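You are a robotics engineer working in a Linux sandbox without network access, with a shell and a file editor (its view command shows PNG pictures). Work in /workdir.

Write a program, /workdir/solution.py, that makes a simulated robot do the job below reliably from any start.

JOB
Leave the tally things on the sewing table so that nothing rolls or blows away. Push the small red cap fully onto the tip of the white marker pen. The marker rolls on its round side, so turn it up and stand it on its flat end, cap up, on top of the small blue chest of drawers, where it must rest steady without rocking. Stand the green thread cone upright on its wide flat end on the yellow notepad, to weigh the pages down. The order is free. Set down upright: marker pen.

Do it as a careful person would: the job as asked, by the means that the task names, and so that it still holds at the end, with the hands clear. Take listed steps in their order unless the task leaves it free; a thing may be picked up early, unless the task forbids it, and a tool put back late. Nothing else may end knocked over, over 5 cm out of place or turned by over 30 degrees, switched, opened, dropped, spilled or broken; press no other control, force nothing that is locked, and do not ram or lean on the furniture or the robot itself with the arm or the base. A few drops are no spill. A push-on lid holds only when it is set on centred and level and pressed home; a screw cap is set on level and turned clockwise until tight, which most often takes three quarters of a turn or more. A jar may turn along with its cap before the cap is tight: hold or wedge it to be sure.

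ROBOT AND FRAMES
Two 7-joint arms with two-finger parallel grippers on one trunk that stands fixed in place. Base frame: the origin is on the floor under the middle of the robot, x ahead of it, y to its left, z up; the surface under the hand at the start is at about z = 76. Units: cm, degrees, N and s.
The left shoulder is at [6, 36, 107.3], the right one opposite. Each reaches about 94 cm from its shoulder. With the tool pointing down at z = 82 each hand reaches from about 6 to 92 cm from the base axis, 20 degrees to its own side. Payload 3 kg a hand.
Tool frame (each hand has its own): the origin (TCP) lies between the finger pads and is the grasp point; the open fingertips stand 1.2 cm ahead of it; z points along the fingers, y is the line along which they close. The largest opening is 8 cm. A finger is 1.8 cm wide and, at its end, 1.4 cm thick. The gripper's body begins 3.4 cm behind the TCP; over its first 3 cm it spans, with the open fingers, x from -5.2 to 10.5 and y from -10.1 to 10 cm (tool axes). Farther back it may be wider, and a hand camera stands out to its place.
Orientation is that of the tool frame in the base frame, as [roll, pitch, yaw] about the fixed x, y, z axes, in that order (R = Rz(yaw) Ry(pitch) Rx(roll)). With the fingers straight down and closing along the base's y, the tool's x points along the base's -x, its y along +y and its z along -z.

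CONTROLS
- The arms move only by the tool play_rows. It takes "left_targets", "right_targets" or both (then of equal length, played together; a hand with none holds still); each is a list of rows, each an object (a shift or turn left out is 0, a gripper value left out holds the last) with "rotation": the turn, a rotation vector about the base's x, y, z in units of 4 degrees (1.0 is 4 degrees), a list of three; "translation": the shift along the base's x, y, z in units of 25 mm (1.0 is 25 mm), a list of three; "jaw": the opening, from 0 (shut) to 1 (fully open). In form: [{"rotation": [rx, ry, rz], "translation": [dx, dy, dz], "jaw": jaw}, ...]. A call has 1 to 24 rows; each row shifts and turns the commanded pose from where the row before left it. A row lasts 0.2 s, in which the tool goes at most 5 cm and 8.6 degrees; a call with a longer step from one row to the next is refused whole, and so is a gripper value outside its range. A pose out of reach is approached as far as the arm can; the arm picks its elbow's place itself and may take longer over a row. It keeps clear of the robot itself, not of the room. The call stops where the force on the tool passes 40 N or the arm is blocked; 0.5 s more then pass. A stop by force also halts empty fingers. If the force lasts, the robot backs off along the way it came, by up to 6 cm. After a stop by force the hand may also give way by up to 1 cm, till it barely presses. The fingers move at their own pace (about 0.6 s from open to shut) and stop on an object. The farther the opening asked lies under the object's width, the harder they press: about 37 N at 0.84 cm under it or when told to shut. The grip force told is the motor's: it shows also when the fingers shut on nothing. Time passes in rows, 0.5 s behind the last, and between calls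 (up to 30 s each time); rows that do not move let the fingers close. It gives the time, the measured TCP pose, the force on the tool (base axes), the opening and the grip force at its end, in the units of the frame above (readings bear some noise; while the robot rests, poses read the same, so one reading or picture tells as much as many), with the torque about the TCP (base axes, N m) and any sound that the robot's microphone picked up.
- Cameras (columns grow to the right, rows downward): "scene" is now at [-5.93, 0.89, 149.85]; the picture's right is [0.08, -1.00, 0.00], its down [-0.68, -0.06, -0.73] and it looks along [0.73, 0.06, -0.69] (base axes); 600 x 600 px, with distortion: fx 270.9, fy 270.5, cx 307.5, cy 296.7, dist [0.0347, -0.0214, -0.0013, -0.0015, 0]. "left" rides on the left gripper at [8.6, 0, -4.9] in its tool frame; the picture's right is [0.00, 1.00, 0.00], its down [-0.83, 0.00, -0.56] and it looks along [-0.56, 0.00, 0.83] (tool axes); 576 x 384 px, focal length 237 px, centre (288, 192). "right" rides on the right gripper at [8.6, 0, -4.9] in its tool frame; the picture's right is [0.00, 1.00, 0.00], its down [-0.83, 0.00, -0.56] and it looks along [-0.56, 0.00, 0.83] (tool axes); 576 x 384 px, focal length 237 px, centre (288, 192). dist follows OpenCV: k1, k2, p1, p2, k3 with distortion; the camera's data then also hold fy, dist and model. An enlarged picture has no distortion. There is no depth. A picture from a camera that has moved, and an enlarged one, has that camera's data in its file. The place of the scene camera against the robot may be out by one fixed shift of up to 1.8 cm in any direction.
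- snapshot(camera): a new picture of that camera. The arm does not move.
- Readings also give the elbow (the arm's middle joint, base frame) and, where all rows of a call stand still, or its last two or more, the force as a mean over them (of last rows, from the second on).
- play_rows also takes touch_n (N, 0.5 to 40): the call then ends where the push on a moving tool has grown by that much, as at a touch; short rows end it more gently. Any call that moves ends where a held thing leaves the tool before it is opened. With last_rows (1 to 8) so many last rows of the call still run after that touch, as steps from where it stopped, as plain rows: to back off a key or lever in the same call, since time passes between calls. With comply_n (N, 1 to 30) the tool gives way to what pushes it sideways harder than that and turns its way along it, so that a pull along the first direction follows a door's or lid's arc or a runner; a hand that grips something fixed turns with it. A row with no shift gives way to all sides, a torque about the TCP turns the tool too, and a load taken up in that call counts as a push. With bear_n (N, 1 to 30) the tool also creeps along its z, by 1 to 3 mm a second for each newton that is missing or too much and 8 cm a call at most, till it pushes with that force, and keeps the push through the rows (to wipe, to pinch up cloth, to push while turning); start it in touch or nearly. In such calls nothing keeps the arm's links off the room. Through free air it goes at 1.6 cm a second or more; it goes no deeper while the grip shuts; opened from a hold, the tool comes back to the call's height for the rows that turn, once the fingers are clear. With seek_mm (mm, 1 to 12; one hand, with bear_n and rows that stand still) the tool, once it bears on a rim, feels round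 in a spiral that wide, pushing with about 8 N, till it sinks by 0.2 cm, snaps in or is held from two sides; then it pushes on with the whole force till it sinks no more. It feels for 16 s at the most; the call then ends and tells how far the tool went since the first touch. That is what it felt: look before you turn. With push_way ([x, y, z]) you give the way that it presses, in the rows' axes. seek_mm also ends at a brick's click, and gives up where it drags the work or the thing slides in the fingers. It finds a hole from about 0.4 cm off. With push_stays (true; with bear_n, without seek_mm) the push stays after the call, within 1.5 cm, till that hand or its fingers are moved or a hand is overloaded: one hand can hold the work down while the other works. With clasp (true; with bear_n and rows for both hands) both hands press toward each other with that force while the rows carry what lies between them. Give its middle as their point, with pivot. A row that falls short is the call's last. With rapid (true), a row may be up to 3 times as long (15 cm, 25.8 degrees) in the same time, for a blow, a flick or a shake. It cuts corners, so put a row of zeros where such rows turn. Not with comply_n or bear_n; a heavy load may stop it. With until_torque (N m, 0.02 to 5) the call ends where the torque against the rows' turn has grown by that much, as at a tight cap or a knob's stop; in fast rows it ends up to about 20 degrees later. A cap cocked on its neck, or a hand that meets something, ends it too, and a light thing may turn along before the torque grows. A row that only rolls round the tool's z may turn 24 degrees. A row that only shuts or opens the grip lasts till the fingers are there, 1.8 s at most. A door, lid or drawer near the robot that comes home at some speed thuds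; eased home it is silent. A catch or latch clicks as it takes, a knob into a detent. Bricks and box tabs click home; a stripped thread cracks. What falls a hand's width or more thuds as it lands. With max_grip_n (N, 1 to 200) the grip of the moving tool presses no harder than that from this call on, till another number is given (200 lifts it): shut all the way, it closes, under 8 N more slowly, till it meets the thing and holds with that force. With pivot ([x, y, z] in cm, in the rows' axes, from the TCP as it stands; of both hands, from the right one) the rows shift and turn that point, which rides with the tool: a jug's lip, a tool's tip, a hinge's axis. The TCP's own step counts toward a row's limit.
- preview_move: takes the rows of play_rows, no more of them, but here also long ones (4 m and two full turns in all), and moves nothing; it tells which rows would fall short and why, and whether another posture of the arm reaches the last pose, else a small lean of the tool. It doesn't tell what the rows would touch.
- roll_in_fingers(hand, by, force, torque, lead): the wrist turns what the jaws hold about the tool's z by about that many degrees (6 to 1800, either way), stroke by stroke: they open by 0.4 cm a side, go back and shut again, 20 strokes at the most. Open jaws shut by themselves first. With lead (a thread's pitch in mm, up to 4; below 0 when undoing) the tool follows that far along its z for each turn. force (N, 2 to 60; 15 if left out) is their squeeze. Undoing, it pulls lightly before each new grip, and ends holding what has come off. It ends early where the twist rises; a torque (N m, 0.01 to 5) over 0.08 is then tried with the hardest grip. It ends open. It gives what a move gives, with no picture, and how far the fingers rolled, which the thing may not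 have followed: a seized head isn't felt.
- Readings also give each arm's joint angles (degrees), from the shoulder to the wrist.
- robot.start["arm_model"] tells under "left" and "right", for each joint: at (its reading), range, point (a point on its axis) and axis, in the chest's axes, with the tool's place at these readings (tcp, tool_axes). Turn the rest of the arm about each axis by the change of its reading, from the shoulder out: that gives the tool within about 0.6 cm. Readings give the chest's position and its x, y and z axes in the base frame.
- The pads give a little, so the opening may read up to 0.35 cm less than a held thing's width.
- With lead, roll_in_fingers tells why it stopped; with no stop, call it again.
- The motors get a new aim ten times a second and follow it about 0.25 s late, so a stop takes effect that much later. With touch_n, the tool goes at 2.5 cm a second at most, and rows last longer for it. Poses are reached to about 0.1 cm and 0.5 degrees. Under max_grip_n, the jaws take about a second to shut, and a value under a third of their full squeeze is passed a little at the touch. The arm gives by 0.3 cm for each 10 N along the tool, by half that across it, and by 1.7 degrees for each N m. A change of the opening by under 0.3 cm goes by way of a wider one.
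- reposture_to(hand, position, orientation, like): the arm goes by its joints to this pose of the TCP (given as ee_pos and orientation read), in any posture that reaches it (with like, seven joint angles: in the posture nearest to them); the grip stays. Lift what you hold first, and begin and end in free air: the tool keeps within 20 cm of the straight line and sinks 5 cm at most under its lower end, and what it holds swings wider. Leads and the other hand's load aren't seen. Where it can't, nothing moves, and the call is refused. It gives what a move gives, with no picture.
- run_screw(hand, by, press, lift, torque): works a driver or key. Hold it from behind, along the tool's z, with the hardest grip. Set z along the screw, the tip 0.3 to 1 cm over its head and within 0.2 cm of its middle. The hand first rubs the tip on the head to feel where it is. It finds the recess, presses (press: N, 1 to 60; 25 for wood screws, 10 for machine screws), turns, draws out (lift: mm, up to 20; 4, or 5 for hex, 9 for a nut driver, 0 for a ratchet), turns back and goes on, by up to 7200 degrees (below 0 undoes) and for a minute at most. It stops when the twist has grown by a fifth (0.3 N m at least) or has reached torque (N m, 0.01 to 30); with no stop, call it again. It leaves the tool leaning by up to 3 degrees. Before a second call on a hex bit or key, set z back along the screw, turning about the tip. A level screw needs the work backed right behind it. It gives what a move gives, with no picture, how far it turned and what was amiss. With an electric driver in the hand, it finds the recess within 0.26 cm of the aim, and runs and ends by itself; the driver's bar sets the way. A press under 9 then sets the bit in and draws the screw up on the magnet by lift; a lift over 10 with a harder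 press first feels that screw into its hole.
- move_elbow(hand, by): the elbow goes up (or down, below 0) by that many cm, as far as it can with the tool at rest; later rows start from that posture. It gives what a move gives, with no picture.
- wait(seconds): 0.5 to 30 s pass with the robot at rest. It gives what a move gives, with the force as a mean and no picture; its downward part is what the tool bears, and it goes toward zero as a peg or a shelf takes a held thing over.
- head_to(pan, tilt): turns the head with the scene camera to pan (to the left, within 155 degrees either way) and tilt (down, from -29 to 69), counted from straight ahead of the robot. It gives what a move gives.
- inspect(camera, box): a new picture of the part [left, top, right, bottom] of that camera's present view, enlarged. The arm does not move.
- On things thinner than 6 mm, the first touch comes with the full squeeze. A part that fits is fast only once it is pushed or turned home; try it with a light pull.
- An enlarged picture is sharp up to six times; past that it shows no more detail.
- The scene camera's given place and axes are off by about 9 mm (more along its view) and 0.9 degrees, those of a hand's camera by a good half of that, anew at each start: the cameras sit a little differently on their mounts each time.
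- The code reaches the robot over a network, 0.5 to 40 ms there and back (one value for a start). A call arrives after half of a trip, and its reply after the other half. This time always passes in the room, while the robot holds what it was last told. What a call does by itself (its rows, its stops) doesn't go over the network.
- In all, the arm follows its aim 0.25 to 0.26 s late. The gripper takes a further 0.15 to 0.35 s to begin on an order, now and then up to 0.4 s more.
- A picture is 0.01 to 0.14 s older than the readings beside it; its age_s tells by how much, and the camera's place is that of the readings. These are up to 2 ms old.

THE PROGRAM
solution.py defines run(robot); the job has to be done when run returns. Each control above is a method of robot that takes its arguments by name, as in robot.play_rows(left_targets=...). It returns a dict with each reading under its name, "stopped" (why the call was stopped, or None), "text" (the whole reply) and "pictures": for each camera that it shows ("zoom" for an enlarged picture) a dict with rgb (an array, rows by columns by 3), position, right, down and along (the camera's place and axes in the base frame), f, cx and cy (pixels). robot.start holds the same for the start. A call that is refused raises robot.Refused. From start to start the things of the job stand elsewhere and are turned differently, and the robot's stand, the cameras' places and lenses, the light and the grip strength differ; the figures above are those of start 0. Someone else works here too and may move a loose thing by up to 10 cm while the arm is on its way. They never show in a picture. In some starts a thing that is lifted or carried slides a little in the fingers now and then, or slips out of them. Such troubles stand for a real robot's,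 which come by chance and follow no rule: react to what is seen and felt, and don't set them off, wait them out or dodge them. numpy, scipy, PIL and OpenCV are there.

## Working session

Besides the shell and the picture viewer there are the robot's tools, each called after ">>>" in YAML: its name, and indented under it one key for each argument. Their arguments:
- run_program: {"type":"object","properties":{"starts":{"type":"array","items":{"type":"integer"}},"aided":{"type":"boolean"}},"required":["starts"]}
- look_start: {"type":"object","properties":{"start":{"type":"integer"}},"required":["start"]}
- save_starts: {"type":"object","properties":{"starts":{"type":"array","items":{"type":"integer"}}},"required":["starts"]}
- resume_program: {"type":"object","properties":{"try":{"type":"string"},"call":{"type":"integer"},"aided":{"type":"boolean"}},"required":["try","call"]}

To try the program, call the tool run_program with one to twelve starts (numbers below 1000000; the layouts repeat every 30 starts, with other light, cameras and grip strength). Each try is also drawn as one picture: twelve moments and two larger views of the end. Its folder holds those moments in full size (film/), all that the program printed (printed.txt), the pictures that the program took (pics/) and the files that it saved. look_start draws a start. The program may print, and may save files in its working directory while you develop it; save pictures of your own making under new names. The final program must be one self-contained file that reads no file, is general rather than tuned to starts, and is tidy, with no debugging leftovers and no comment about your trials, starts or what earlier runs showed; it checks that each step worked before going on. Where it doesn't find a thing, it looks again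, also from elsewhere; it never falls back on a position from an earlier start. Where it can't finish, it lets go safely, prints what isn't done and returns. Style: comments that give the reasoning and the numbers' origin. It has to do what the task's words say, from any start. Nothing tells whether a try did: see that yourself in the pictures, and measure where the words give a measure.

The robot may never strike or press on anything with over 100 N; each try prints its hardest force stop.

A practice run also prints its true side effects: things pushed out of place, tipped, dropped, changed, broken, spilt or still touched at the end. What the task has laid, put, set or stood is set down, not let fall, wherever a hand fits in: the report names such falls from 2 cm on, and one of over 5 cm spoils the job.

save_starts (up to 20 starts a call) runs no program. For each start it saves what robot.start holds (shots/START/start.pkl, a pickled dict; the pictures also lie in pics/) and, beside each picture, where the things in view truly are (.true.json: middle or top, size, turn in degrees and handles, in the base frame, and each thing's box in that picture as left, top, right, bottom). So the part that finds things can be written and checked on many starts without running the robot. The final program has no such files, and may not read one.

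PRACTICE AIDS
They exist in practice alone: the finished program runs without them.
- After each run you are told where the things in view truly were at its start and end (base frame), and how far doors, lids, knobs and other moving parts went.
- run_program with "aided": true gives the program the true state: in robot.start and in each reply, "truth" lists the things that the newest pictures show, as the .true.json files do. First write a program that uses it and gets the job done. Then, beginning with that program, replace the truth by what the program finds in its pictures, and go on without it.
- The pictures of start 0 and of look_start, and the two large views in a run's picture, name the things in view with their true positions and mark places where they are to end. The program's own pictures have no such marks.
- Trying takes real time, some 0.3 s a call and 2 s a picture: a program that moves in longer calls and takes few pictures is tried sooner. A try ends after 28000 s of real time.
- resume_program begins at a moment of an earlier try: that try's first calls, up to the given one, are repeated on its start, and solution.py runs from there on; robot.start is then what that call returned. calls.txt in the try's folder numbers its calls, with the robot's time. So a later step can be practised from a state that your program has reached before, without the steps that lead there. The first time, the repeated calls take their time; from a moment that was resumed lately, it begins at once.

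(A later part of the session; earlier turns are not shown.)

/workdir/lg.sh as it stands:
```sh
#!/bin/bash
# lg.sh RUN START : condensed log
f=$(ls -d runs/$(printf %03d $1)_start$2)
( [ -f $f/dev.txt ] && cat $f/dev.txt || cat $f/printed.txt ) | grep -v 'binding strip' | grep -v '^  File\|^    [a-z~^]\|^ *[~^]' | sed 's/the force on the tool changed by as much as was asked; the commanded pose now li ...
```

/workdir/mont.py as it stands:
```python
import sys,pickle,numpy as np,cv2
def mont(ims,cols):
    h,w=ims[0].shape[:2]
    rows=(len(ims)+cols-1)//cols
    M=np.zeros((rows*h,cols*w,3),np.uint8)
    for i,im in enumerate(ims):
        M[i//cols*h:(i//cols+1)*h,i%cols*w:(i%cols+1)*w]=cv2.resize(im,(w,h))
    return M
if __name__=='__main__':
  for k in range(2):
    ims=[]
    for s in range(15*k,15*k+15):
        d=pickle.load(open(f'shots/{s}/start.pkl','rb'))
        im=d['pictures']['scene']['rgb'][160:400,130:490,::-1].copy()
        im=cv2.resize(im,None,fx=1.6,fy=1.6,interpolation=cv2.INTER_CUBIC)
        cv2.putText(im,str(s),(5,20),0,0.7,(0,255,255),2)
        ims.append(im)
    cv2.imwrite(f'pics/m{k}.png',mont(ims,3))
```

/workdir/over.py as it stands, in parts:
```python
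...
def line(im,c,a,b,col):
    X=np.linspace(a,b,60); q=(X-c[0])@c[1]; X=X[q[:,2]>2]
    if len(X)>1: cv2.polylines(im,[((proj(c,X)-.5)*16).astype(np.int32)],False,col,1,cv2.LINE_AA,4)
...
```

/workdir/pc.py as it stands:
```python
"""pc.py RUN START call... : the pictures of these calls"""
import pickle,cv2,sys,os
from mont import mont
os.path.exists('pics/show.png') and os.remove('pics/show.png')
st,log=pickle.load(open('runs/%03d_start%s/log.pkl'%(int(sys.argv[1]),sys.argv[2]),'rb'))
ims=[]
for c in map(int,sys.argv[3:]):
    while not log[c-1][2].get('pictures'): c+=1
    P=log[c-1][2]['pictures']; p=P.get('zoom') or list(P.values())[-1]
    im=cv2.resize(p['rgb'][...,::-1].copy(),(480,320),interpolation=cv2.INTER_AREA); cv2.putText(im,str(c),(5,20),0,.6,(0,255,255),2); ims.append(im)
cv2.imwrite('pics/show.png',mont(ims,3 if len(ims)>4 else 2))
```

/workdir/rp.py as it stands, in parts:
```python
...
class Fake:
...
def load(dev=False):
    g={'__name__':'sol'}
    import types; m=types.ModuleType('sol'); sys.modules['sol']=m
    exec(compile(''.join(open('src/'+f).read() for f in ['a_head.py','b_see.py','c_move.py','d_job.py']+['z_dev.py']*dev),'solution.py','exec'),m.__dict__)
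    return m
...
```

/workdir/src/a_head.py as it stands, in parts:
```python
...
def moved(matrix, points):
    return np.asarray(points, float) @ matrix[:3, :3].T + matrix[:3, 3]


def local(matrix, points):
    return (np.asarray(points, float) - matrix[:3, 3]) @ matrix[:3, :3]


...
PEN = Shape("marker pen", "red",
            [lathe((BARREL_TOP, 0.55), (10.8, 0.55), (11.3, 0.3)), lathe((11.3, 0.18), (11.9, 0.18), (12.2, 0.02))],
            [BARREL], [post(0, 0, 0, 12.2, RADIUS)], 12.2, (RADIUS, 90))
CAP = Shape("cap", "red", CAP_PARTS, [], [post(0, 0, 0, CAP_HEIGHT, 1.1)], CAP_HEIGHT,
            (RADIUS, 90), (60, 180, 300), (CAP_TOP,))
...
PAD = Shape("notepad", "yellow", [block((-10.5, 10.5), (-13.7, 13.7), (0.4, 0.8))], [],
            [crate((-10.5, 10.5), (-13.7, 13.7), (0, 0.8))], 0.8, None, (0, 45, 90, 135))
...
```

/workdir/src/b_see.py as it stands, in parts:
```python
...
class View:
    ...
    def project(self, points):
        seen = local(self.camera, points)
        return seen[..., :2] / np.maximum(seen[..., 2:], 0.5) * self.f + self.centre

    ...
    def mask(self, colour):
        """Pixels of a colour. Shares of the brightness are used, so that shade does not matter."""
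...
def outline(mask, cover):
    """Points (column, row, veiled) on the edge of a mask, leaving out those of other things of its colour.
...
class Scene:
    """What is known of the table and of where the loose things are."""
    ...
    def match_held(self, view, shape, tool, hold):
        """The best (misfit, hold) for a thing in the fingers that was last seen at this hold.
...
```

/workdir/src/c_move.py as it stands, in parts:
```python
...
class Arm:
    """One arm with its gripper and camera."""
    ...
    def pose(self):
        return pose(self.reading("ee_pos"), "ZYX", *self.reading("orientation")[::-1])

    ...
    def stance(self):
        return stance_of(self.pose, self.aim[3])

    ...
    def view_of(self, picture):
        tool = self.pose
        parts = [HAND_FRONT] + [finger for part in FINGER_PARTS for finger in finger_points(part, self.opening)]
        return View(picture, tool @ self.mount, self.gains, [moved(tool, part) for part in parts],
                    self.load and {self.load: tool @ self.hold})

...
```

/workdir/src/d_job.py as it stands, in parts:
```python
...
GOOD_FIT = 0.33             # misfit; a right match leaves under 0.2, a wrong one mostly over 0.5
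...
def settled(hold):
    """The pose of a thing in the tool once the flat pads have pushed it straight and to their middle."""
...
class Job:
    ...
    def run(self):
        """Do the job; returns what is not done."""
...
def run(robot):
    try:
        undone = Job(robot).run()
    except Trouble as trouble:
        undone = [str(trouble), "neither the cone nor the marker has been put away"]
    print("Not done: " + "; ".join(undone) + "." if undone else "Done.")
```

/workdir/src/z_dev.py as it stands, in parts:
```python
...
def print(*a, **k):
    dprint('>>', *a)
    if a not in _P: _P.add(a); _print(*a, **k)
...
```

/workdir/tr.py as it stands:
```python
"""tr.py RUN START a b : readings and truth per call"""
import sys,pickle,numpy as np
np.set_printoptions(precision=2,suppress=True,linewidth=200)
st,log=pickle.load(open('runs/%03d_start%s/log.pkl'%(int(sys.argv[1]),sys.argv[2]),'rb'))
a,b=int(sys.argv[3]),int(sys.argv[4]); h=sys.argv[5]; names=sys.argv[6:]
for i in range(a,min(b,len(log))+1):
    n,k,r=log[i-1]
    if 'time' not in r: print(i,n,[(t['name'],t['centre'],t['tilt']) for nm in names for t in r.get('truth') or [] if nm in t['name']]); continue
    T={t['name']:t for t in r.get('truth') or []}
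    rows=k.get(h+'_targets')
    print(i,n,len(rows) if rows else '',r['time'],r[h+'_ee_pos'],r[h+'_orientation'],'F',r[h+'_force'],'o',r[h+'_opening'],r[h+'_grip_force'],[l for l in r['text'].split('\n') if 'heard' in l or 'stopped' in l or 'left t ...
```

```bash
cd /workdir; cat > t_stat.py <<'EOF'
import glob,re,sys
for f in sorted(sum([glob.glob(f'runs/{int(r):03d}_start*/dev.txt') for r in sys.argv[1:]],[])):
    L=open(f).read().split('\n'); out=[]; last=None; hold=None; stops=0
    for l in L:
        if 'travel' in l and 'left' in l or 'travel' in l and 'right' in l:
            m=re.search(r'\[([^\]]*)\]',l); v=[float(x) for x in m.group(1).split()]; last=(round(v[3]),round(v[5]))
        if re.search(r'focus .* cap True',l): g=last
        if 'check_hold' in l and ' cap along' in l:
            hold=re.search(r'along (\S+).*clipy (\S+) open (\S+) err (\[[^\]]*\])',l).groups(); stops=0
            if not out or out[-1][0]!='G' and out[-1][-1]=='X' : pass
        if 'STOP' in l: stops+=1
        if 'slip_on' in l: out.append(f"g{g} {hold} {'OK' if 'True' in l else 'FAIL'}{stops}")
    print(f.split('/')[1],' ; '.join(re.sub(' +',' ',o).replace("'",'') for o in out))
EOF
python3 t_stat.py 30 31 32 33; python3 tr.py 33 87 90 95 left cap; python3 tr.py 33 90 82 87 left cap
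```

```text
030_start103 g(-60, -12) (2.51, -0.50, 1.7, [-0.03 0.13 -0.03]) OK1
030_start115 g(-105, 30) (2.36, -0.06, 1.64, [0.13 0.41 0.02]) OK1
030_start122 g(90, -5) (3.67, 0.94, 1.62, [-0.2 0.16 0.49]) FAIL1 ; g(90, -5) (3.68, 0.96, 1.62, [-0.17 0.21 0.49]) FAIL1 ; g(90, -5) (4.74, 1.00, 1.61, [-0.1 -0.07 0.02]) OK1
030_start46 g(-105, 30) (2.34, 0.16, 1.63, [0.01 0.09 0.1 ]) OK1
030_start52 g(120, 45) (2.45, 0.49, 1.68, [-0.05 -0.1 -0.01]) OK1
030_start54 g(-105, 30) (2.41, 0.30, 1.69, [0.01 0.04 0.07]) OK1
030_start55 g(-105, 30) (2.42, 0.27, 1.71, [0.02 0.09 0.06]) OK1
030_start62 g(-75, -12) (2.53, -0.16, 1.7, [ 0. 0.01 -0.07]) OK1
030_start71 g(-150, 45) (2.48, 0.62, 1.76, [0.03 0.14 0.17]) OK1
030_start73 g(-60, -12) (4.42, -0.38, 1.64, [ 0.07 -0.06 -0.07]) OK1
030_start74 g(150, 60) (3.17, 0.33, 1.64, [ 0.1 -0.11 0.18]) OK1
030_start76 g(-90, 30) (2.44, -0.00, 1.75, [-0.04 0.03 0.08]) OK1
031_start50 g(-90, -12) (2.39, -0.03, 1.75, [-0.06 0.04 -0.03]) OK1
031_start51 g(-75, -12) (2.60, -0.16, 1.7, [-0.06 0.13 0. ]) OK1
031_start53 g(-75, -12) (2.55, -0.28, 1.71, [-0.05 0.14 -0.01]) OK1
031_start56 g(-75, -12) (2.54, -0.28, 1.64, [ 0.04 0.09 -0.02]) OK1
031_start57 g(-105, 30) (2.46, 0.27, 1.72, [ 0.04 0.08 -0.02]) OK1
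031_start58 g(-120, 30) (4.28, 0.48, 1.6, [0.08 0.15 0.21]) OK1
031_start59 g(-105, 30) (4.54, 0.35, 1.63, [ 0.13 -0.14 -0.47]) OK1
031_start60 g(-90, 30) (2.36, 0.01, 1.78, [-0.09 -0.01 0.07]) OK1
031_start61 g(-75, -12) (2.60, -0.29, 1.66, [ 0.01 0.06 -0.03]) OK1
031_start63 g(-105, 45) (2.46, 0.24, 1.66, [-0.07 0.01 0.06]) OK1
031_start64 g(-60, -12) (2.63, 0.01, 1.63, [ 0.03 -0.02 -0.01]) OK1
031_start65 g(120, 45) (2.41, 0.52, 1.68, [ 0. -0.13 0.05]) OK1
032_start66 g(-60, -12) (2.53, -0.57, 1.67, [-0.03 0.03 0.01]) OK1
032_start67 g(-105, 30) (2.51, 0.30, 1.68, [-0.02 0.07 -0.02]) OK1
032_start68 g(-60, -12) (2.47, -0.48, 1.72, [ 0.04 0.01 -0.07]) OK1
032_start69 g(-75, -12) (2.54, -0.16, 1.69, [-0.06 -0.02 -0.04]) OK1
032_start70 g(-75, -12) (2.50, -0.24, 1.66, [ 0.02 0.02 -0.04]) OK1
032_start72 g(-75, 15) (2.47, -0.25, 1.67, [-0.03 -0.11 -0.09]) OK1
032_start75 g(-75, -12) (2.48, -0.03, 1.69, [-0. -0.02 -0.07]) OK1
032_start77 g(-75, -12) (2.46, -0.24, 1.7, [-0.03 0.02 -0.03]) OK1
032_start78 g(-90, 30) (2.50, 0.00, 1.75, [ 0.01 0.12 -0.05]) OK1
032_start79 g(120, 45) (2.47, 0.48, 1.66, [-0.01 -0.05 0.07]) OK0
032_start80 
032_start81 g(-75, -12) (2.58, -0.24, 1.67, [ 0.01 -0.01 -0.05]) OK1
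033_start80 g(-45, 15) (3.87, -0.08, 1.62, [ 0.1 -0.02 -0.06]) OK1
033_start82 g(120, 45) (2.43, 0.42, 1.62, [-0.08 -0.12 0.23]) OK1
033_start83 g(-75, -12) (2.65, -0.30, 1.7, [ 0.04 0.05 -0.12]) OK1
033_start84 g(-105, 30) (2.45, 0.29, 1.73, [-0.07 -0.05 -0. ]) OK1
033_start85 g(-105, 30) (2.49, 0.30, 1.69, [ 0.02 -0.03 0.01]) OK1
033_start86 g(-75, -12) (2.58, -0.28, 1.63, [-0. 0.02 -0.02]) OK1
033_start87 g(-45, 0) (2.54, -0.69, 1.72, [-0.02 0.04 -0.04]) FAIL2 ; g(-45, 0) (2.92, -0.68, 1.72, [ 0.3 -0.19 -0.43]) FAIL2 ; g(-45, 0) (2.89, -0.67, 1.72, [ 0.18 -0.18 -0.41]) FAIL2 ; g(-30, -12) (2.61, -0.29, 1.63, [-0.02 -0.05 -0.04]) OK1
033_start88 g(-120, 30) (2.47, 0.49, 1.63, [0.1 0.09 0.1 ]) OK1
033_start89 g(-60, -12) (2.63, -0.22, 1.67, [ 0.06 -0. -0.03]) FAIL2 ; g(-60, -12) (2.63, -0.27, 1.63, [-0.02 -0.02 -0.07]) OK1
033_start90 g(-75, 15) (2.64, -0.25, 1.74, [-0. -0.07 -0.1 ]) OK1
033_start91 g(-60, 0) (2.73, -0.48, 1.68, [-0.03 -0.01 -0.09]) OK1
033_start92 g(-75, -12) (2.63, -0.19, 1.66, [ 0.04 -0.07 -0.06]) OK1
90 inspect [('marker cap', [58.0, 19.8, 78.3], 0)]
91 play_rows 8 150.7 [58.02, 20.15, 78.46] [-179.7, -29.8, 74.9] F [-0.4, -0.2, 0.1] o 4.55 0.2 [] [('marker cap', [58.0, 19.8, 78.3], 0)]
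92 play_rows 3 152.4 [58.02, 20.15, 78.47] [-179.7, -29.8, 75.0] F [-0.8, 0.5, -0.4] o 1.68 38.4 [] [('marker cap', [58.0, 19.8, 78.4], 0)]
93 play_rows 3 153.5 [58.03, 20.15, 80.92] [-179.7, -29.8, 74.9] F [0.4, -0.4, -1.1] o 1.64 38.1 [] [('marker cap', [58.0, 19.6, 78.4], 5)]
94 inspect [('marker cap', [58.0, 19.6, 78.4], 5)]
95 play_rows 3 155.4 [58.03, 20.16, 80.91] [-179.7, -29.8, 74.9] F [0.2, 0.6, 0.4] o 1.63 38.6 [] [('marker cap', [58.0, 19.6, 78.4], 5)]
82 inspect [('marker cap', [58.0, 14.8, 78.3], 0)]
83 play_rows 8 129.1 [57.86, 15.17, 78.48] [179.9, -29.8, 75.2] F [0.3, -0.4, 1.1] o 4.54 0.1 [] [('marker cap', [58.0, 14.8, 78.3], 0)]
84 play_rows 3 130.6 [57.84, 15.19, 78.41] [179.9, -29.8, 75.2] F [0.2, 1.4, 0.2] o 1.69 37.6 [] [('marker cap', [57.8, 14.8, 78.3], 0)]
85 play_rows 3 131.7 [57.84, 15.19, 80.93] [179.9, -29.8, 75.2] F [1.2, 0.3, 0.0] o 1.61 37.1 [] [('marker cap', [57.8, 14.8, 78.8], 5)]
86 inspect [('marker cap', [57.8, 14.8, 78.8], 5)]
87 play_rows 3 133.6 [57.83, 15.17, 80.93] [179.9, -29.8, 75.2] F [-0.4, 0.1, -0.6] o 1.61 37.0 [] [('marker cap', [57.8, 14.8, 78.8], 5)]
```

```bash
cd /workdir; for a in "31 58" "31 59" "30 73" "33 80" "30 74"; do echo "== $a"; ./lg.sh $a 150 | grep 'SLIP\|check_hold.* cap along\|take' | tail -n +2; done; for f in runs/03[0-3]*/dev.txt; do n=$(grep -c SLIP $f); [ $n -gt 0 ] && echo -n "$(dirname $f | cut -d/ -f2):$n "; done
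```

```text
== 31 58
 #31 SLIP green cone by [-3.38 -1.19 2.77] z [70.8, -26.1, 82.8] tilt 0 open 0.0 F 16.7 t=42.8
#46 take 9.7s 
 #49 SLIP marker pen by [1.94 0.05 6.04] z [61.8, 31.1, 76.9] tilt 90 open 0.0 F 17.8 t=77.7
#64 take 9.5s 
#94 take 21.3s 
#96 check_hold 0.9s cap along 4.28 off [-0.14 0.04 -0.07] ang 25.5 0.5 clipy 0.56 open 1.66 [0.16 0.18 0.13] tilt 4.4/5 at [57.9, 19.9, 78.8]
#98 check_hold 1.4s cap along 4.27 off [-0.14 0.04 -0.06] ang 25.5 0.7 clipy 0.55 open 1.66 [0.11 0.16 0.16] tilt 4.3/5 at [57.9, 19.9, 80.8]
#108 check_hold 1.2s cap along 4.28 off [-0.18 0.05 -0.09] ang 25.5 0.7 clipy 0.48 open 1.6 [0.08 0.15 0.21] tilt 0.1/1 at [66.6, 29.6, 92.3]
#128 take 15.5s 
== 31 59
#62 take 8.5s 
#90 take 17.9s 
#92 check_hold 0.3s cap along 2.44 off [ 0.14 -0.03 0.08] ang 29.8 -0.3 clipy 0.27 open 1.68 [-0.04 0.11 0.04] tilt 0.1/0 at [57.9, 14.8, 80.8]
 #93 SLIP cap by [-0.69 0.03 1.48] z [58.2, 18.2, 82.1] tilt 2 open 1.65 F 28.2 t=145.0
#100 check_hold 0.8s cap along 4.54 off [-0.24 -0.01 -0.1 ] ang 23.4 -0.3 clipy 0.35 open 1.63 [ 0.13 -0.14 -0.47] tilt 6.6/2 at [59.4, 27.0, 90.9]
#120 take 13.9s 
== 30 73
#57 take 8.6s 
#72 take 7.5s 
#101 take 15.8s 
#103 check_hold 0.8s cap along 2.58 off [ 0.13 -0.02 -0.03] ang -12.3 0.0 clipy -0.34 open 1.68 [-0.05 0.1 -0.01] tilt 0.4/0 at [58.0, 19.8, 80.8]
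 #104 SLIP cap by [0.38 0.02 1.75] z [58.2, 22.5, 81.3] tilt 3 open 1.64 F 21.8 t=162.3
#112 check_hold 0.7s cap along 4.42 off [-0.19 0.01 0.06] ang -17.0 -0.3 clipy -0.38 open 1.64 [ 0.07 -0.06 -0.07] tilt 5.2/3 at [58.6, 33.5, 90.9]
#132 take 15.3s 
== 33 80
>> Setback: no hand can take the marker pen where it has to go.
 #81 take 5.5s 
#100 take 8.4s 
#127 take 12.8s 
#129 check_hold 1.4s cap along 3.88 off [-0.49 -0.02 -0.06] ang 7.4 -0.0 clipy -0.15 open 1.62 [ 0.08 -0.06 -0.13] tilt 7.8/7 at [58.3, 24.7, 79.5]
#131 check_hold 1.0s cap along 3.88 off [-0.49 -0.02 -0.07] ang 7.6 -0.0 clipy -0.16 open 1.62 [ 0.07 0. -0.11] tilt 7.7/7 at [58.2, 24.6, 81.1]
#138 check_hold 1.1s cap along 3.88 off [-0.49 -0.01 -0.07] ang 7.7 0.2 clipy -0.12 open 1.62 [ 0.1 -0.06 -0.11] tilt 0.1/1 at [71.2, 34.2, 93.9]
#141 check_hold 1.1s cap along 3.87 off [-0.48 -0.01 -0.07] ang 7.7 0.2 clipy -0.08 open 1.62 [ 0.1 -0.02 -0.06] tilt 0.2/1 at [71.2, 34.1, 92.6]
== 30 74
#41 take 8.4s 
#43 check_hold 0.2s cap along 3.19 off [0.05 0.03 0.09] ang 59.9 0.0 clipy 0.29 open 1.64 [-0.01 -0.08 0.16] tilt 0.1/0 at [23.4, 58.6, 80.9]
#54 check_hold 0.2s cap along 3.17 off [0.08 0.03 0.13] ang 59.8 0.1 clipy 0.33 open 1.64 [ 0.1 -0.11 0.18] tilt 0.1/0 at [22.7, 76.2, 92.5]
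#96 take 8.6s 
030_start122:6 030_start71:5 030_start73:1 030_start76:1 031_start56:1 031_start57:1 031_start58:2 031_start59:1 031_start63:2 031_start64:1 032_start80:9 033_start88:2 033_start89:3 033_start90:1 
```

```bash
cd /workdir; ./lg.sh 33 87 175 | grep ' plan .* cap \|Setback'; python3 - <<'EOF'
import pickle
st,log=pickle.load(open('runs/033_start87/log.pkl','rb'))
for i in (83,92,93,99,100,103,107,109,111,121,131,148):
    print(i,[(t['centre'],t['yaw'],t['tilt']) for t in log[i-1][2].get('truth') or [] if 'cap' in t['name']])
EOF
python3 pc.py 33 87 103 105 111 121 131
```

```text
 #80 plan 7.3s left cap [(-45, 0), (-45, 0), (-30, 0), (-45, -12), (-225, 0), (-60, -12)] 15
 #83 plan 7.3s left cap [(-105, 30), (-105, 45), (-60, -12), (-105, 45), (-60, -12), (-105, 30)] 19
 #86 plan 4.7s left cap [(-105, 30), (-105, 45), (-105, 45), (-120, 30), (-120, 15), (-105, 30)] 14
>> Setback: the cap slid to the fingertips.
 #100 plan 4.9s left cap [(-45, 0), (-60, -12), (-45, 0), (-45, -12), (-225, 0), (-60, -12)] 17
 #103 plan 4.9s left cap [(-60, -12), (-60, -12), (-60, 0), (-60, 0), (-45, 0), (-90, 30)] 20
>> Setback: the cap would not go home on the pen.
 #165 plan 7.9s left cap [(-30, -12), (-30, 0), (-210, 15), (-30, -12), (-30, 0), (-210, 0)] 15
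 #168 plan 7.6s left cap [(-30, -12), (-30, 0), (-210, 15), (-30, -12), (-30, 0), (-210, 0)] 15
83 [([58.0, 19.8, 78.3], 180.0, 0)]
92 [([58.0, 19.8, 78.4], -179.0, 0)]
93 [([58.0, 19.6, 78.4], -173.0, 5)]
99 [([58.1, 19.8, 78.3], -173.0, 0)]
100 [([58.1, 19.8, 78.3], -173.0, 0)]
103 [([58.1, 19.8, 78.3], -173.0, 0)]
107 [([58.1, 19.8, 78.3], -173.0, 0)]
109 [([58.1, 19.8, 78.3], -172.0, 0)]
111 [([58.1, 19.9, 80.8], -172.0, 0)]
121 [([58.6, 33.1, 92.7], -157.0, 0)]
131 [([58.5, 33.3, 92.7], -157.0, 0)]
148 [([58.7, 33.5, 92.7], -156.0, 2)]
```

View /workdir/pics/show.png

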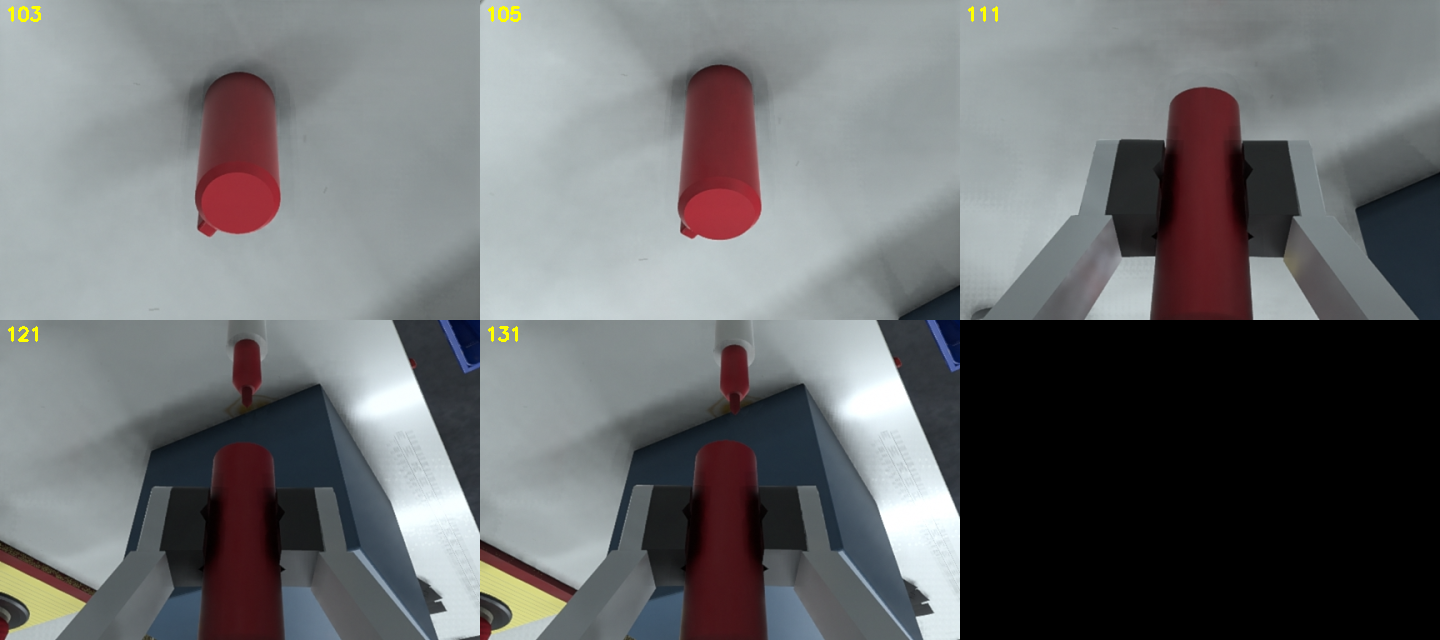

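```bash
cd /workdir; python3 tr.py 33 87 121 137 left 'marker' | cut -c1-260 | sed "s/the force on the tool changed.*got'/T/"; ./lg.sh 33 89 175 | grep -B6 -A7 'slip_on.*False' | grep -v ' look '
```

```text
121 inspect [('marker pen', [58.5, 33.5, 82.1], 0), ('marker cap', [58.6, 33.1, 92.7], 0)]
122 play_rows 3 201.2 [58.44, 33.45, 91.54] [179.8, -0.2, 150.2] F [0.0, 0.2, 0.1] o 1.72 38.8 [] [('marker pen', [58.5, 33.5, 82.1], 0), ('marker cap', [58.6, 33.2, 91.4], 0)]
123 play_rows 18 204.9 [58.41, 33.51, 89.76] [179.8, -0.2, 150.2] F [-0.4, 0.7, 1.2] o 1.72 39.2 ["stopped in row 15 (left hand): the force on the tool changed by as much as was asked; the commanded pose now lies on the row's line, as far along as the tool got
124 play_rows 1 205.6 [58.37, 33.42, 90.25] [179.8, -0.2, 150.2] F [0.3, 0.3, -0.5] o 1.72 39.6 [] [('marker pen', [58.4, 33.4, 82.6], 0), ('marker cap', [58.5, 33.2, 90.1], 0)]
125 play_rows 24 210.5 [58.62, 33.35, 89.64] [-180.0, -11.1, 149.9] F [0.1, 0.5, -0.5] o 1.72 39.2 ["stopped in row 22 (left hand): the force on the tool changed by as much as was asked; the commanded pose now lies on the row's line, as far along as the tool g
126 play_rows 8 212.6 [58.46, 33.56, 92.85] [180.0, -0.3, 149.9] F [-0.2, -0.3, 1.0] o 1.72 39.1 [] [('marker pen', [58.9, 33.6, 82.1], 0), ('marker cap', [58.6, 33.4, 92.7], 0)]
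127 play_rows 1 213.4 [58.47, 33.59, 94.1] [-179.9, -0.3, 149.8] F [0.4, -1.0, -0.3] o 1.72 39.1 [] [('marker pen', [58.9, 33.6, 82.1], 0), ('marker cap', [58.6, 33.4, 94.0], 0)]
128 inspect [('marker pen', [58.9, 33.6, 82.1], 0), ('marker cap', [58.6, 33.4, 93.9], 0)]
129 play_rows 3 215.3 [58.39, 33.5, 92.82] [180.0, -0.3, 149.9] F [-0.1, 0.4, 0.0] o 1.72 39.2 [] [('marker pen', [58.9, 33.6, 82.1], 0), ('marker cap', [58.5, 33.3, 92.7], 0)]
130 snapshot [('marker pen', [58.9, 33.6, 82.1], 0), ('marker cap', [58.5, 33.3, 92.7], 0)]
131 inspect [('marker pen', [58.9, 33.6, 82.1], 0), ('marker cap', [58.5, 33.3, 92.7], 0)]
132 play_rows 3 218.2 [58.55, 33.73, 91.84] [179.6, -2.9, 149.9] F [0.5, -0.2, -0.4] o 1.72 39.2 [] [('marker pen', [58.9, 33.6, 82.1], 0), ('marker cap', [58.7, 33.5, 91.7], 3)]
133 play_rows 18 222.1 [58.57, 33.77, 89.84] [179.6, -2.8, 149.9] F [-0.3, -0.6, 0.7] o 1.72 38.7 ["stopped in row 17 (left hand): the force on the tool changed by as much as was asked; the commanded pose now lies on the row's line, as far along as the tool go
134 play_rows 1 222.8 [58.52, 33.86, 90.4] [179.9, -3.2, 149.9] F [0.6, -0.1, -0.2] o 1.72 39.2 [] [('marker pen', [58.8, 33.6, 82.1], 1), ('marker cap', [58.7, 33.7, 90.2], 3)]
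135 play_rows 24 226.9 [59.29, 33.3, 89.89] [-180.0, -24.8, 150.2] F [-0.3, 0.6, 0.8] o 1.72 39.1 ["stopped in row 18 (left hand): the force on the tool changed by as much as was asked; the commanded pose now lies on the row's line, as far along as the tool go
136 play_rows 9 229.2 [58.52, 33.78, 91.82] [179.8, -2.9, 150.0] F [-0.4, -0.5, 0.4] o 1.72 38.9 [] [('marker pen', [58.9, 33.6, 82.1], 0), ('marker cap', [58.7, 33.5, 91.7], 3)]
137 play_rows 2 230.1 [58.49, 33.73, 92.71] [179.8, -3.0, 150.0] F [0.4, 0.4, 0.2] o 1.72 38.9 [] [('marker pen', [58.9, 33.6, 82.1], 0), ('marker cap', [58.6, 33.5, 92.5], 3)]
#141 travel 0.0s left #0 [ 59.09 28.54 92.89 -75. -0.01 -12.32] q [-66 27 71 132 -22 38 -55] t=212.7
#143 check_hold 0.8s cap along 2.63 off [-0.11 0. 0.03] ang -12.3 0.1 clipy -0.22 open 1.67 [ 0.06 -0. -0.03] tilt 0.4/0 at [59.2, 28.3, 92.7]
#143 focus 0.3s marker pen True [-0.02 -0.04] tilt 0.0/0 at [59.1, 28.4, 82.1]
 #145 STOP stopped in row 14 (left hand): TOUCH []
 #147 STOP stopped in row 22 (left hand): TOUCH []
#148 slip_on 0.0s False pen [59.0, 28.9, 82.1] 0 cap [59.0, 28.2, 92.5]
#149 travel 0.0s left #0 [ 59.04 28.47 94.18 -75. 0.09 -12.34] q [-68 24 74 132 -18 37 -57] t=227.9
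#150 check_hold 1.3s cap along 2.64 off [-0.12 -0.01 0.03] ang -12.4 0.3 clipy -0.21 open 1.63 [ 0.08 -0.04 -0.01] tilt 0.5/1 at [59.1, 28.2, 93.9]
#151 travel 0.1s left #0 [ 59.05 28.48 92.89 -75. 0.34 -12.42] q [-66 25 71 133 -19 35 -57] t=230.3
#153 check_hold 0.8s cap along 2.63 off [-0.11 -0. 0.02] ang -12.5 0.5 clipy -0.27 open 1.63 [-0.02 -0.02 -0.07] tilt 0.6/1 at [59.0, 28.2, 92.7]
#153 focus 0.4s marker pen True [-0.03 -0.03] tilt 0.0/0 at [59.0, 28.9, 82.1]
 #155 STOP stopped in row 13 (left hand): TOUCH []
```

```bash
cd /workdir; cat rp.py; ls *.py | tr '\n' ' '; cat pc.py
```

```text
"""Replay a logged run against the current sources (as far as the calls agree)."""
import pickle,sys,numpy as np
class End(BaseException): pass
class Fake:
    class Refused(Exception): pass
    def __init__(s,d,upto=None):
        s.start,s.log=pickle.load(open(d+'/log.pkl','rb')); s.i=0; s.upto=upto or len(s.log)
    def __getattr__(s,name):
        def f(**k):
            if s.i>=s.upto: raise End()
            n,kk,r=s.log[s.i]
            if n!=name: print('DIVERGED at',s.i,n,name); raise End()
            s.i+=1; return r
        return f
def load(dev=False):
    g={'__name__':'sol'}
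    import types; m=types.ModuleType('sol'); sys.modules['sol']=m
    exec(compile(''.join(open('src/'+f).read() for f in ['a_head.py','b_see.py','c_move.py','d_job.py']+['z_dev.py']*dev),'solution.py','exec'),m.__dict__)
    return m
def job_at(d,upto,dev=False):
    m=load(dev); r=Fake(d,upto); j=m.Job(r)
    try: j.run()
    except End: pass
    return m,j
ba.py cal.py chs.py dbg.py e25.py ed.py exp_mouth.py ikt.py lib0.py mont.py over.py pc.py pm.py pv.py rp.py show.py solution.py st_cap.py st_cap2.py stats.py t1.py t_arm.py t_c.py t_cap80.py t_chest.py t_drop.py t_drop2.py t_drop3.py t_drop4.py t_end.py t_end2.py t_held.py t_hold.py t_mask.py t_moved.py t_off.py t_one.py t_ov.py t_plan.py t_reg.py t_see.py t_start.py t_stat.py tab.py tr.py tri.py """pc.py RUN START call... : the pictures of these calls"""
import pickle,cv2,sys,os
from mont import mont
os.path.exists('pics/show.png') and os.remove('pics/show.png')
st,log=pickle.load(open('runs/%03d_start%s/log.pkl'%(int(sys.argv[1]),sys.argv[2]),'rb'))
ims=[]
for c in map(int,sys.argv[3:]):
    while not log[c-1][2].get('pictures'): c+=1
    P=log[c-1][2]['pictures']; p=P.get('zoom') or list(P.values())[-1]
    im=cv2.resize(p['rgb'][...,::-1].copy(),(480,320),interpolation=cv2.INTER_AREA); cv2.putText(im,str(c),(5,20),0,.6,(0,255,255),2); ims.append(im)
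cv2.imwrite('pics/show.png',mont(ims,3 if len(ims)>4 else 2))
```

```bash
cd /workdir; export OMP_NUM_THREADS=1; cat > t_h87.py <<'EOF'
from rp import *
import cv2
np.set_printoptions(precision=2,suppress=True,linewidth=200)
m=load(); r=Fake('runs/033_start87',132); j=m.Job(r)
mh=m.Scene.match_held; ob=m.best
def held(s,view,shape,tool,hold):
    if shape is m.CAP and r.i>110:
        def b(res):
            for e,H in res[:12]:
                a=H[:3,2]; al=-H[:3,3]@a; print('   ',round(e,3),'along %.2f'%al,m.moved(H,m.UP*al),'ang %.1f'%np.degrees(np.arctan2(a[0],-a[2])))
            return ob(res)
        m.best=b; print(r.i); out=mh(s,view,shape,tool,hold); m.best=ob
        if r.i in(121,131):
            cover=s.cover(view,shape,m.moved(tool@hold,shape.middle)); im=view.image.clip(0,255).astype(np.uint8)[...,::-1].copy()
            im[cover&2>0]//=2
            for p in m.outline(view.mask('red'),cover): cv2.circle(im,(int(p[0]),int(p[1])),0,(0,255,0) if not p[2] else (255,255,0))
            for H,c in((hold,(255,0,0)),(out[1],(0,255,255))):
                cv2.polylines(im,[cv2.convexHull(view.project(m.moved(tool@H,shape.coloured[0])).astype(np.int32))],True,c)
            ims.append(im)
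        return out
    return mh(s,view,shape,tool,hold)
ims=[]; m.Scene.match_held=held
try: j.run()
except End: pass
cv2.imwrite('pics/h87.png',np.hstack(ims))
EOF
python3 t_h87.py
```

```text
Setback: the cap slid to the fingertips.
111
    0.077 along 2.49 [-0.03 -0.   -0.  ] ang 0.1
    0.115 along 2.52 [-0.13 -0.01  0.  ] ang -2.1
    0.106 along 2.67 [-0.17 -0.01 -0.01] ang 2.0
    0.119 along 2.45 [-0.12 -0.01  0.01] ang -5.1
    0.111 along 2.56 [-0.16 -0.01  0.  ] ang -1.6
    0.099 along 2.90 [-0.25 -0.03 -0.03] ang 6.1
    0.114 along 2.50 [-0.16 -0.01  0.01] ang -4.1
    0.544 along 3.84 [-0.21  0.    0.  ] ang -0.3
    0.917 along 3.85 [0.59 0.01 0.37] ang 32.0
    0.505 along 3.75 [-0.4   0.    0.04] ang -6.1
    0.117 along 2.54 [-0.09 -0.   -0.  ] ang 0.1
118
    0.106 along 2.52 [-0.06  0.01 -0.  ] ang 0.1
    0.13 along 2.68 [-0.28 -0.01  0.  ] ang -0.8
    0.125 along 2.81 [-0.27 -0.01 -0.02] ang 3.2
    0.135 along 2.63 [-0.34  0.    0.03] ang -4.6
    0.121 along 2.79 [-0.34 -0.02 -0.01] ang 0.9
    0.121 along 2.87 [-0.33 -0.02 -0.02] ang 3.4
    0.128 along 2.68 [-0.39 -0.    0.03] ang -3.7
    0.561 along 3.92 [-0.38 -0.02 -0.01] ang 2.0
    0.594 along 3.38 [0.46 0.02 0.25] ang 28.9
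    0.399 along 3.60 [-0.54 -0.02  0.04] ang -4.0
    0.137 along 2.64 [-0.21 -0.   -0.  ] ang 0.1
121
    0.115 along 2.54 [-0.08  0.01 -0.  ] ang 0.1
    0.141 along 2.69 [-0.28 -0.01  0.  ] ang -0.3
    0.128 along 2.87 [-0.32 -0.02 -0.02] ang 3.3
    0.14 along 2.68 [-0.38 -0.    0.02] ang -3.5
    0.126 along 2.80 [-0.38 -0.02 -0.  ] ang 0.2
    0.121 along 2.93 [-0.39 -0.02 -0.02] ang 3.3
    0.126 along 2.76 [-0.48 -0.01  0.03] ang -3.4
    0.521 along 3.81 [-0.39 -0.    0.  ] ang -0.7
    0.752 along 3.80 [ 0.39 -0.    0.21] ang 28.5
    0.394 along 3.55 [-0.5   0.    0.04] ang -4.9
    0.148 along 2.65 [-0.21 -0.   -0.  ] ang 0.1
128
    0.117 along 2.56 [-0.1  -0.03  0.  ] ang 0.0
    0.135 along 2.65 [-0.3  -0.01  0.01] ang -2.4
    0.124 along 2.81 [-0.38 -0.01 -0.  ] ang 0.4
    0.143 along 2.57 [-0.27 -0.02  0.02] ang -4.7
    0.124 along 2.79 [-0.45 -0.    0.01] ang -1.8
    0.122 along 2.84 [-0.42 -0.   -0.  ] ang 0.4
    0.129 along 2.70 [-0.42 -0.    0.03] ang -3.8
    0.401 along 3.65 [-0.49  0.01  0.01] ang -0.8
    0.666 along 3.76 [0.28 0.05 0.14] ang 27.7
    0.402 along 3.60 [-0.73  0.02  0.09] ang -6.7
    0.14 along 2.68 [-0.25 -0.02 -0.  ] ang 0.0
131
    0.114 along 2.58 [-0.13 -0.01 -0.  ] ang 0.0
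    0.128 along 2.69 [-0.32 -0.01  0.01] ang -1.3
    0.122 along 2.76 [-0.32 -0.01 -0.  ] ang 0.7
    0.127 along 2.68 [-0.39 -0.01  0.03] ang -3.9
    0.121 along 2.74 [-0.37 -0.01  0.01] ang -1.2
    0.11 along 2.92 [-0.4  -0.02 -0.02] ang 2.8
    0.123 along 2.71 [-0.42 -0.01  0.03] ang -3.5
    0.485 along 3.74 [-0.32 -0.01  0.  ] ang -0.4
    0.748 along 3.84 [0.36 0.   0.19] ang 28.3
    0.561 along 3.80 [-0.32 -0.03  0.02] ang -4.1
    0.143 along 2.67 [-0.24 -0.01  0.  ] ang -0.0
```

View /workdir/pics/h87.png

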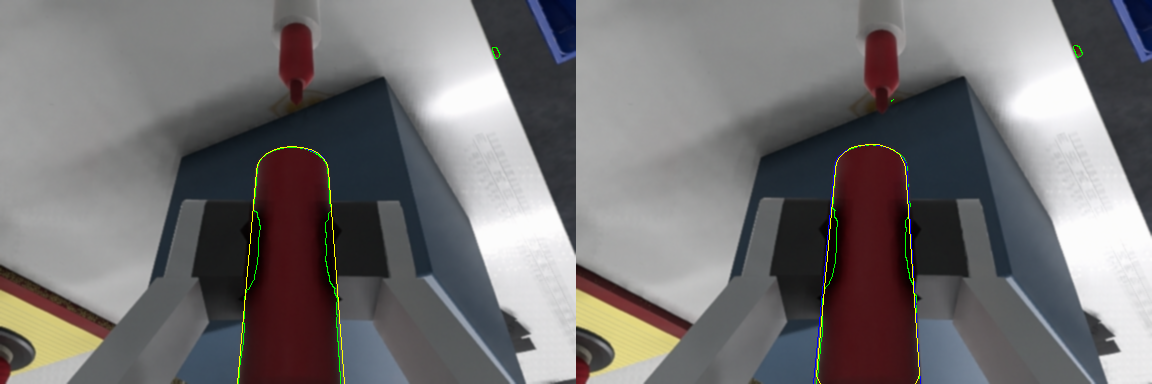

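```bash
cd /workdir; export OMP_NUM_THREADS=1; ls runs/0{26,27,28,29,30,31,32,33}_*/log.pkl | wc -l; cat > t_hset.py <<'EOF'
"""collect pictures of the held cap, with truth: data/held_N.pkl"""
from rp import *
import glob,cv2
m=load(); globals().update({k:v for k,v in m.__dict__.items() if not k.startswith('__')})
class Rb: Refused=KeyError
out=[]
for f in sorted(glob.glob('runs/03[0-3]_*/log.pkl')):
    try: st,log=pickle.load(open(f,'rb'))
    except Exception: continue
    r=Rb(); r.start=st; j=Job(r); T={}; seq=None
    for t in st['truth']: T[t['name']]=t
    yaw=45 if int(f.split('start')[1].split('/')[0])%30==14 else 0
    if 'marker cap' not in T: continue
    table=pose(np.array(T['marker cap']['centre'])*[1,1,0]+[0,0,76],'Z',yaw)@pose((-6,-19.8,0))
    for i,(n,k,rep) in enumerate(log):
        j.link.readings.update(rep)
        for t in rep.get('truth') or []: T[t['name']]=t
        c=T['marker cap']
        if 'snap' in rep['text'].split('heard')[-1] and 'heard' in rep['text']: break
        for a in j.arms:
            rows=k.get(a.name+'_targets')
            near=np.linalg.norm(a.pose[:3,3]-c['centre'])<3.2
            if rows and rows[0].get('jaw')==0 and near and 1.5<a.opening<2 and c['tilt']<2:
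                M=pose(c['centre'],'Z',c['yaw']+90)@pose((-.17,0,-2.35)); M[2,3]=76
                seq=dict(run=f,arm=a.name,mount=a.mount,gains=a.gains,table=table,hold=settled(np.linalg.inv(a.pose)@M),tilt=a.stance[5],pics=[]); out.append(seq)
            elif rows and rows[0].get('jaw',0)>0 and seq and seq['arm']==a.name: seq=None
            if seq and seq['arm']==a.name and n=='inspect' and k['camera']==a.name and near and a.opening>1.4:
                p=dict(rep['pictures']['zoom']); p['rgb']=cv2.imencode('.png',p['rgb'])[1]
                seq['pics'].append(dict(i=i+1,pic=p,tool=a.pose,opening=a.opening,T={x:dict(T[x]) for x in('marker cap','marker pen','tally pad') if x in T}))
print(len(out),sum(len(s['pics']) for s in out))
for n in range(3): pickle.dump(out[n::3],open(f'data/held_{n}.pkl','wb'))
EOF
python3 t_hset.py; ls -la data/held_*; cat > t_heval.py <<'EOF'
from rp import *
import cv2
np.set_printoptions(precision=2,suppress=True,linewidth=200)
m=load(); globals().update({k:v for k,v in m.__dict__.items() if not k.startswith('__')})
E=[]
for n in range(3):
  for s in pickle.load(open(f'data/held_{n}.pkl','rb')):
    hold=s['hold']; line=[]; t0=None
    for p in s['pics']:
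        pic=dict(p['pic']); pic['rgb']=cv2.imdecode(pic['rgb'],1); tool=p['tool']; sc=Scene(s['table']); T=p['T']
        t=T['marker pen']
        if t['tilt']<5: sc.things[PEN]=pose((*t['centre'][:2],76))
        t=T['tally pad']; sc.things[PAD]=pose((*t['centre'][:2],76),'Z',t['yaw'])
        class A: pose=tool; opening=p['opening']; mount=s['mount']; gains=s['gains']; load=CAP
        A.hold=hold; view=Arm.view_of(A,pic)
        e,h=sc.match_held(view,CAP,tool,hold)
        if e<GOOD_FIT: hold=h
        c=T['marker cap']; M=tool@hold
        d=(moved(M,(.17,0,2.35))-c['centre'])@tool[:3,:3]
        tilt=np.degrees(np.arccos(min(M[2,2],1)))-c['tilt']
        slid=np.linalg.norm(local(tool,c['centre'])-moved(s['hold'],(.17,0,2.35)))>0.4
        E.append((*d,tilt,e,slid,s['tilt'])); line.append(f"{'S'*int(slid)}{d[0]:.2f},{d[2]:.2f},{tilt:.0f}({e:.2f})")
    if '-v' in sys.argv: print(s['run'][5:-8],round(s['tilt']),' '.join(line))
E=np.array(E)
for name,k in(('low',(E[:,5]==0)&(E[:,6]<10)),('tilted',(E[:,5]==0)&(E[:,6]>=10)),('slid',E[:,5]==1)):
    X=E[k]; print(name,len(X),'mean',X[:,:5].mean(0),'rms',np.sqrt((X[:,:5]**2).mean(0)),'max',np.abs(X[:,:5]).max(0))
EOF
python3 t_heval.py -v
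```

```text
62
52 133
-rw-r--r-- 1 agent agent  9762103 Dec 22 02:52 data/held_0.pkl
-rw-r--r-- 1 agent agent  9576116 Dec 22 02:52 data/held_1.pkl
-rw-r--r-- 1 agent agent 13867990 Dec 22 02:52 data/held_2.pkl
030_start103 -12 0.02,0.01,0(0.07) 0.13,-0.00,0(0.09)
030_start122 -25 0.08,0.03,0(0.07)
030_start54 30 0.12,-0.01,0(0.07) 0.06,-0.05,0(0.09)
030_start71 45 0.07,-0.03,0(0.03) 0.22,-0.02,0(0.03)
030_start76 30 0.09,-0.00,0(0.03) 0.07,-0.05,0(0.03)
031_start53 -12 0.12,-0.03,0(0.05) 0.12,-0.01,0(0.08)
031_start58 30 S0.12,0.07,0(0.10) S0.10,0.02,0(0.05) S0.13,-0.06,-0(0.05)
031_start61 -12 0.00,0.06,-1(0.06) 0.04,0.02,0(0.13)
031_start65 45 0.06,0.05,0(0.07) 0.11,0.05,0(0.03)
032_start68 -12 0.04,-0.00,0(0.05) -0.01,0.08,0(0.14)
032_start72 15 0.05,0.04,0(0.03) -0.05,0.09,0(0.03)
032_start78 30 0.12,0.05,0(0.03) 0.07,0.10,0(0.05)
032_start81 -12 0.06,0.07,0(0.05) -0.02,0.07,0(0.14)
033_start83 -12 -0.02,0.09,0(0.05) 0.02,0.11,0(0.11) 0.03,0.12,0(0.11)
033_start86 -12 0.07,0.05,0(0.03) 0.03,0.01,0(0.13) 0.02,0.01,0(0.13)
033_start87 -12 -0.05,0.06,0(0.09) -0.08,0.05,0(0.11) -0.01,0.05,0(0.11)
033_start90 30 S0.13,-0.06,-1(0.08)
033_start92 -12 0.04,0.01,0(0.10) 0.00,0.04,0(0.13) -0.07,0.08,0(0.13)
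030_start115 30 0.08,-0.01,1(0.03) 0.08,0.03,0(0.03)
030_start46 30 0.04,-0.08,0(0.08) 0.13,-0.03,-1(0.08)
030_start55 30 0.10,-0.07,0(0.02) 0.10,-0.01,-1(0.02)
030_start73 -12 0.12,-0.01,0(0.05) S-0.17,0.11,10(0.09)
031_start50 -12 0.11,-0.11,0(0.06) 0.05,0.02,0(0.14)
031_start56 -12 0.04,-0.01,0(0.07) 0.03,0.02,0(0.15)
031_start59 30 0.09,0.02,0(0.03) S-0.38,0.30,4(0.10)
031_start63 45 0.11,-0.00,0(0.05) 0.08,-0.01,0(0.08)
032_start66 -12 0.03,0.04,0(0.08) 0.00,0.01,0(0.09)
032_start69 -12 0.04,0.08,0(0.06) 0.04,0.03,0(0.13)
032_start75 -12 0.04,0.05,0(0.03) 0.00,0.07,0(0.10)
032_start79 45 0.12,0.01,0(0.06) 0.08,-0.02,0(0.03)
033_start80 15 S-0.11,0.10,1(0.05) S-0.05,0.09,1(0.05) S-0.11,0.09,-1(0.08) S-0.08,0.05,-1(0.10)
033_start84 30 0.12,0.00,0(0.02) 0.06,0.02,0(0.04) -0.01,-0.00,0(0.04)
033_start87 30 S-0.03,0.03,0(0.07)
033_start88 30 0.18,0.00,0(0.07) 0.11,-0.07,0(0.07) 0.18,-0.01,0(0.08) 0.15,-0.02,0(0.08)
033_start90 15 -0.02,0.03,0(0.02) 0.03,0.08,0(0.05) -0.05,0.09,0(0.05)
030_start122 -12 0.14,0.01,0(0.03) S0.01,0.08,2(0.26) S0.01,0.09,2(0.19) S-0.03,0.09,-0(0.02) S-0.03,0.09,-0(inf) S-0.03,0.09,-0(inf) S-0.03,0.09,-0(inf)
030_start52 45 0.08,0.04,0(0.11) 0.06,0.08,0(0.05)
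030_start62 -12 -0.03,0.05,0(0.04) 0.03,0.07,0(0.12)
030_start74 60 0.15,-0.05,0(0.02) 0.22,0.03,0(0.02)
031_start51 -12 0.07,-0.05,-1(0.05) 0.14,-0.03,-1(0.07)
031_start57 30 0.04,0.05,0(0.02) 0.06,0.06,0(0.02)
031_start60 30 0.07,-0.01,0(0.03) 0.10,-0.02,-1(0.05)
031_start64 -12 -0.01,-0.01,0(0.07) -0.01,0.01,0(0.15)
032_start67 30 0.07,0.08,1(0.04) 0.04,0.05,0(0.05)
032_start70 -12 0.09,0.03,0(0.05) 0.03,0.02,0(0.07)
032_start77 -12 0.09,0.04,0(0.06) 0.04,0.02,0(0.08)
032_start80 15 0.05,0.06,0(0.04) S0.00,0.04,-1(0.14) S0.06,0.02,-0(0.09)
033_start82 45 0.15,0.00,0(0.05) 0.09,-0.01,0(0.03) 0.10,0.02,-1(0.04) 0.23,-0.07,-1(0.04)
033_start85 30 0.09,0.04,0(0.07) 0.05,-0.05,0(0.06) -0.02,-0.02,0(0.07)
033_start87 0 -0.01,0.01,0(0.07) -0.01,0.02,0(0.10) -0.02,0.08,0(0.11) -0.09,0.05,0(0.10) -0.12,0.14,0(0.10) -0.15,0.11,0(0.09) -0.09,0.17,0(0.09) -0.11,0.16,1(0.09) -0.14,0.15,-0(0.05)
033_start89 -12 -0.02,0.03,0(0.06) 0.00,-0.02,0(0.06) -0.02,0.07,0(0.12) 0.01,0.03,1(0.11) -0.02,0.01,-0(0.13) 0.02,0.07,-0(0.12)
033_start91 0 0.02,0.00,0(0.07) 0.02,0.09,-1(0.12) 0.00,0.11,0(0.11)
low 63 mean [0.01 0.01 0.04 0.19 0.09] rms [0.07 0.04 0.07 0.34 0.1 ] max [0.15 0.1  0.17 0.79 0.15]
tilted 51 mean [0.09 0.   0.01 0.14 0.05] rms [0.1  0.05 0.05 0.34 0.05] max [0.23 0.11 0.1  0.85 0.11]
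slid 19 mean [-0.03  0.01  0.07  0.79   inf] rms [0.12 0.03 0.1  2.59  inf] max [0.38 0.05 0.3  9.91  inf]ls: cannot access 'runs/027_*/log.pkl': No such file or directory
ls: cannot access 'runs/028_*/log.pkl': No such file or directory
```

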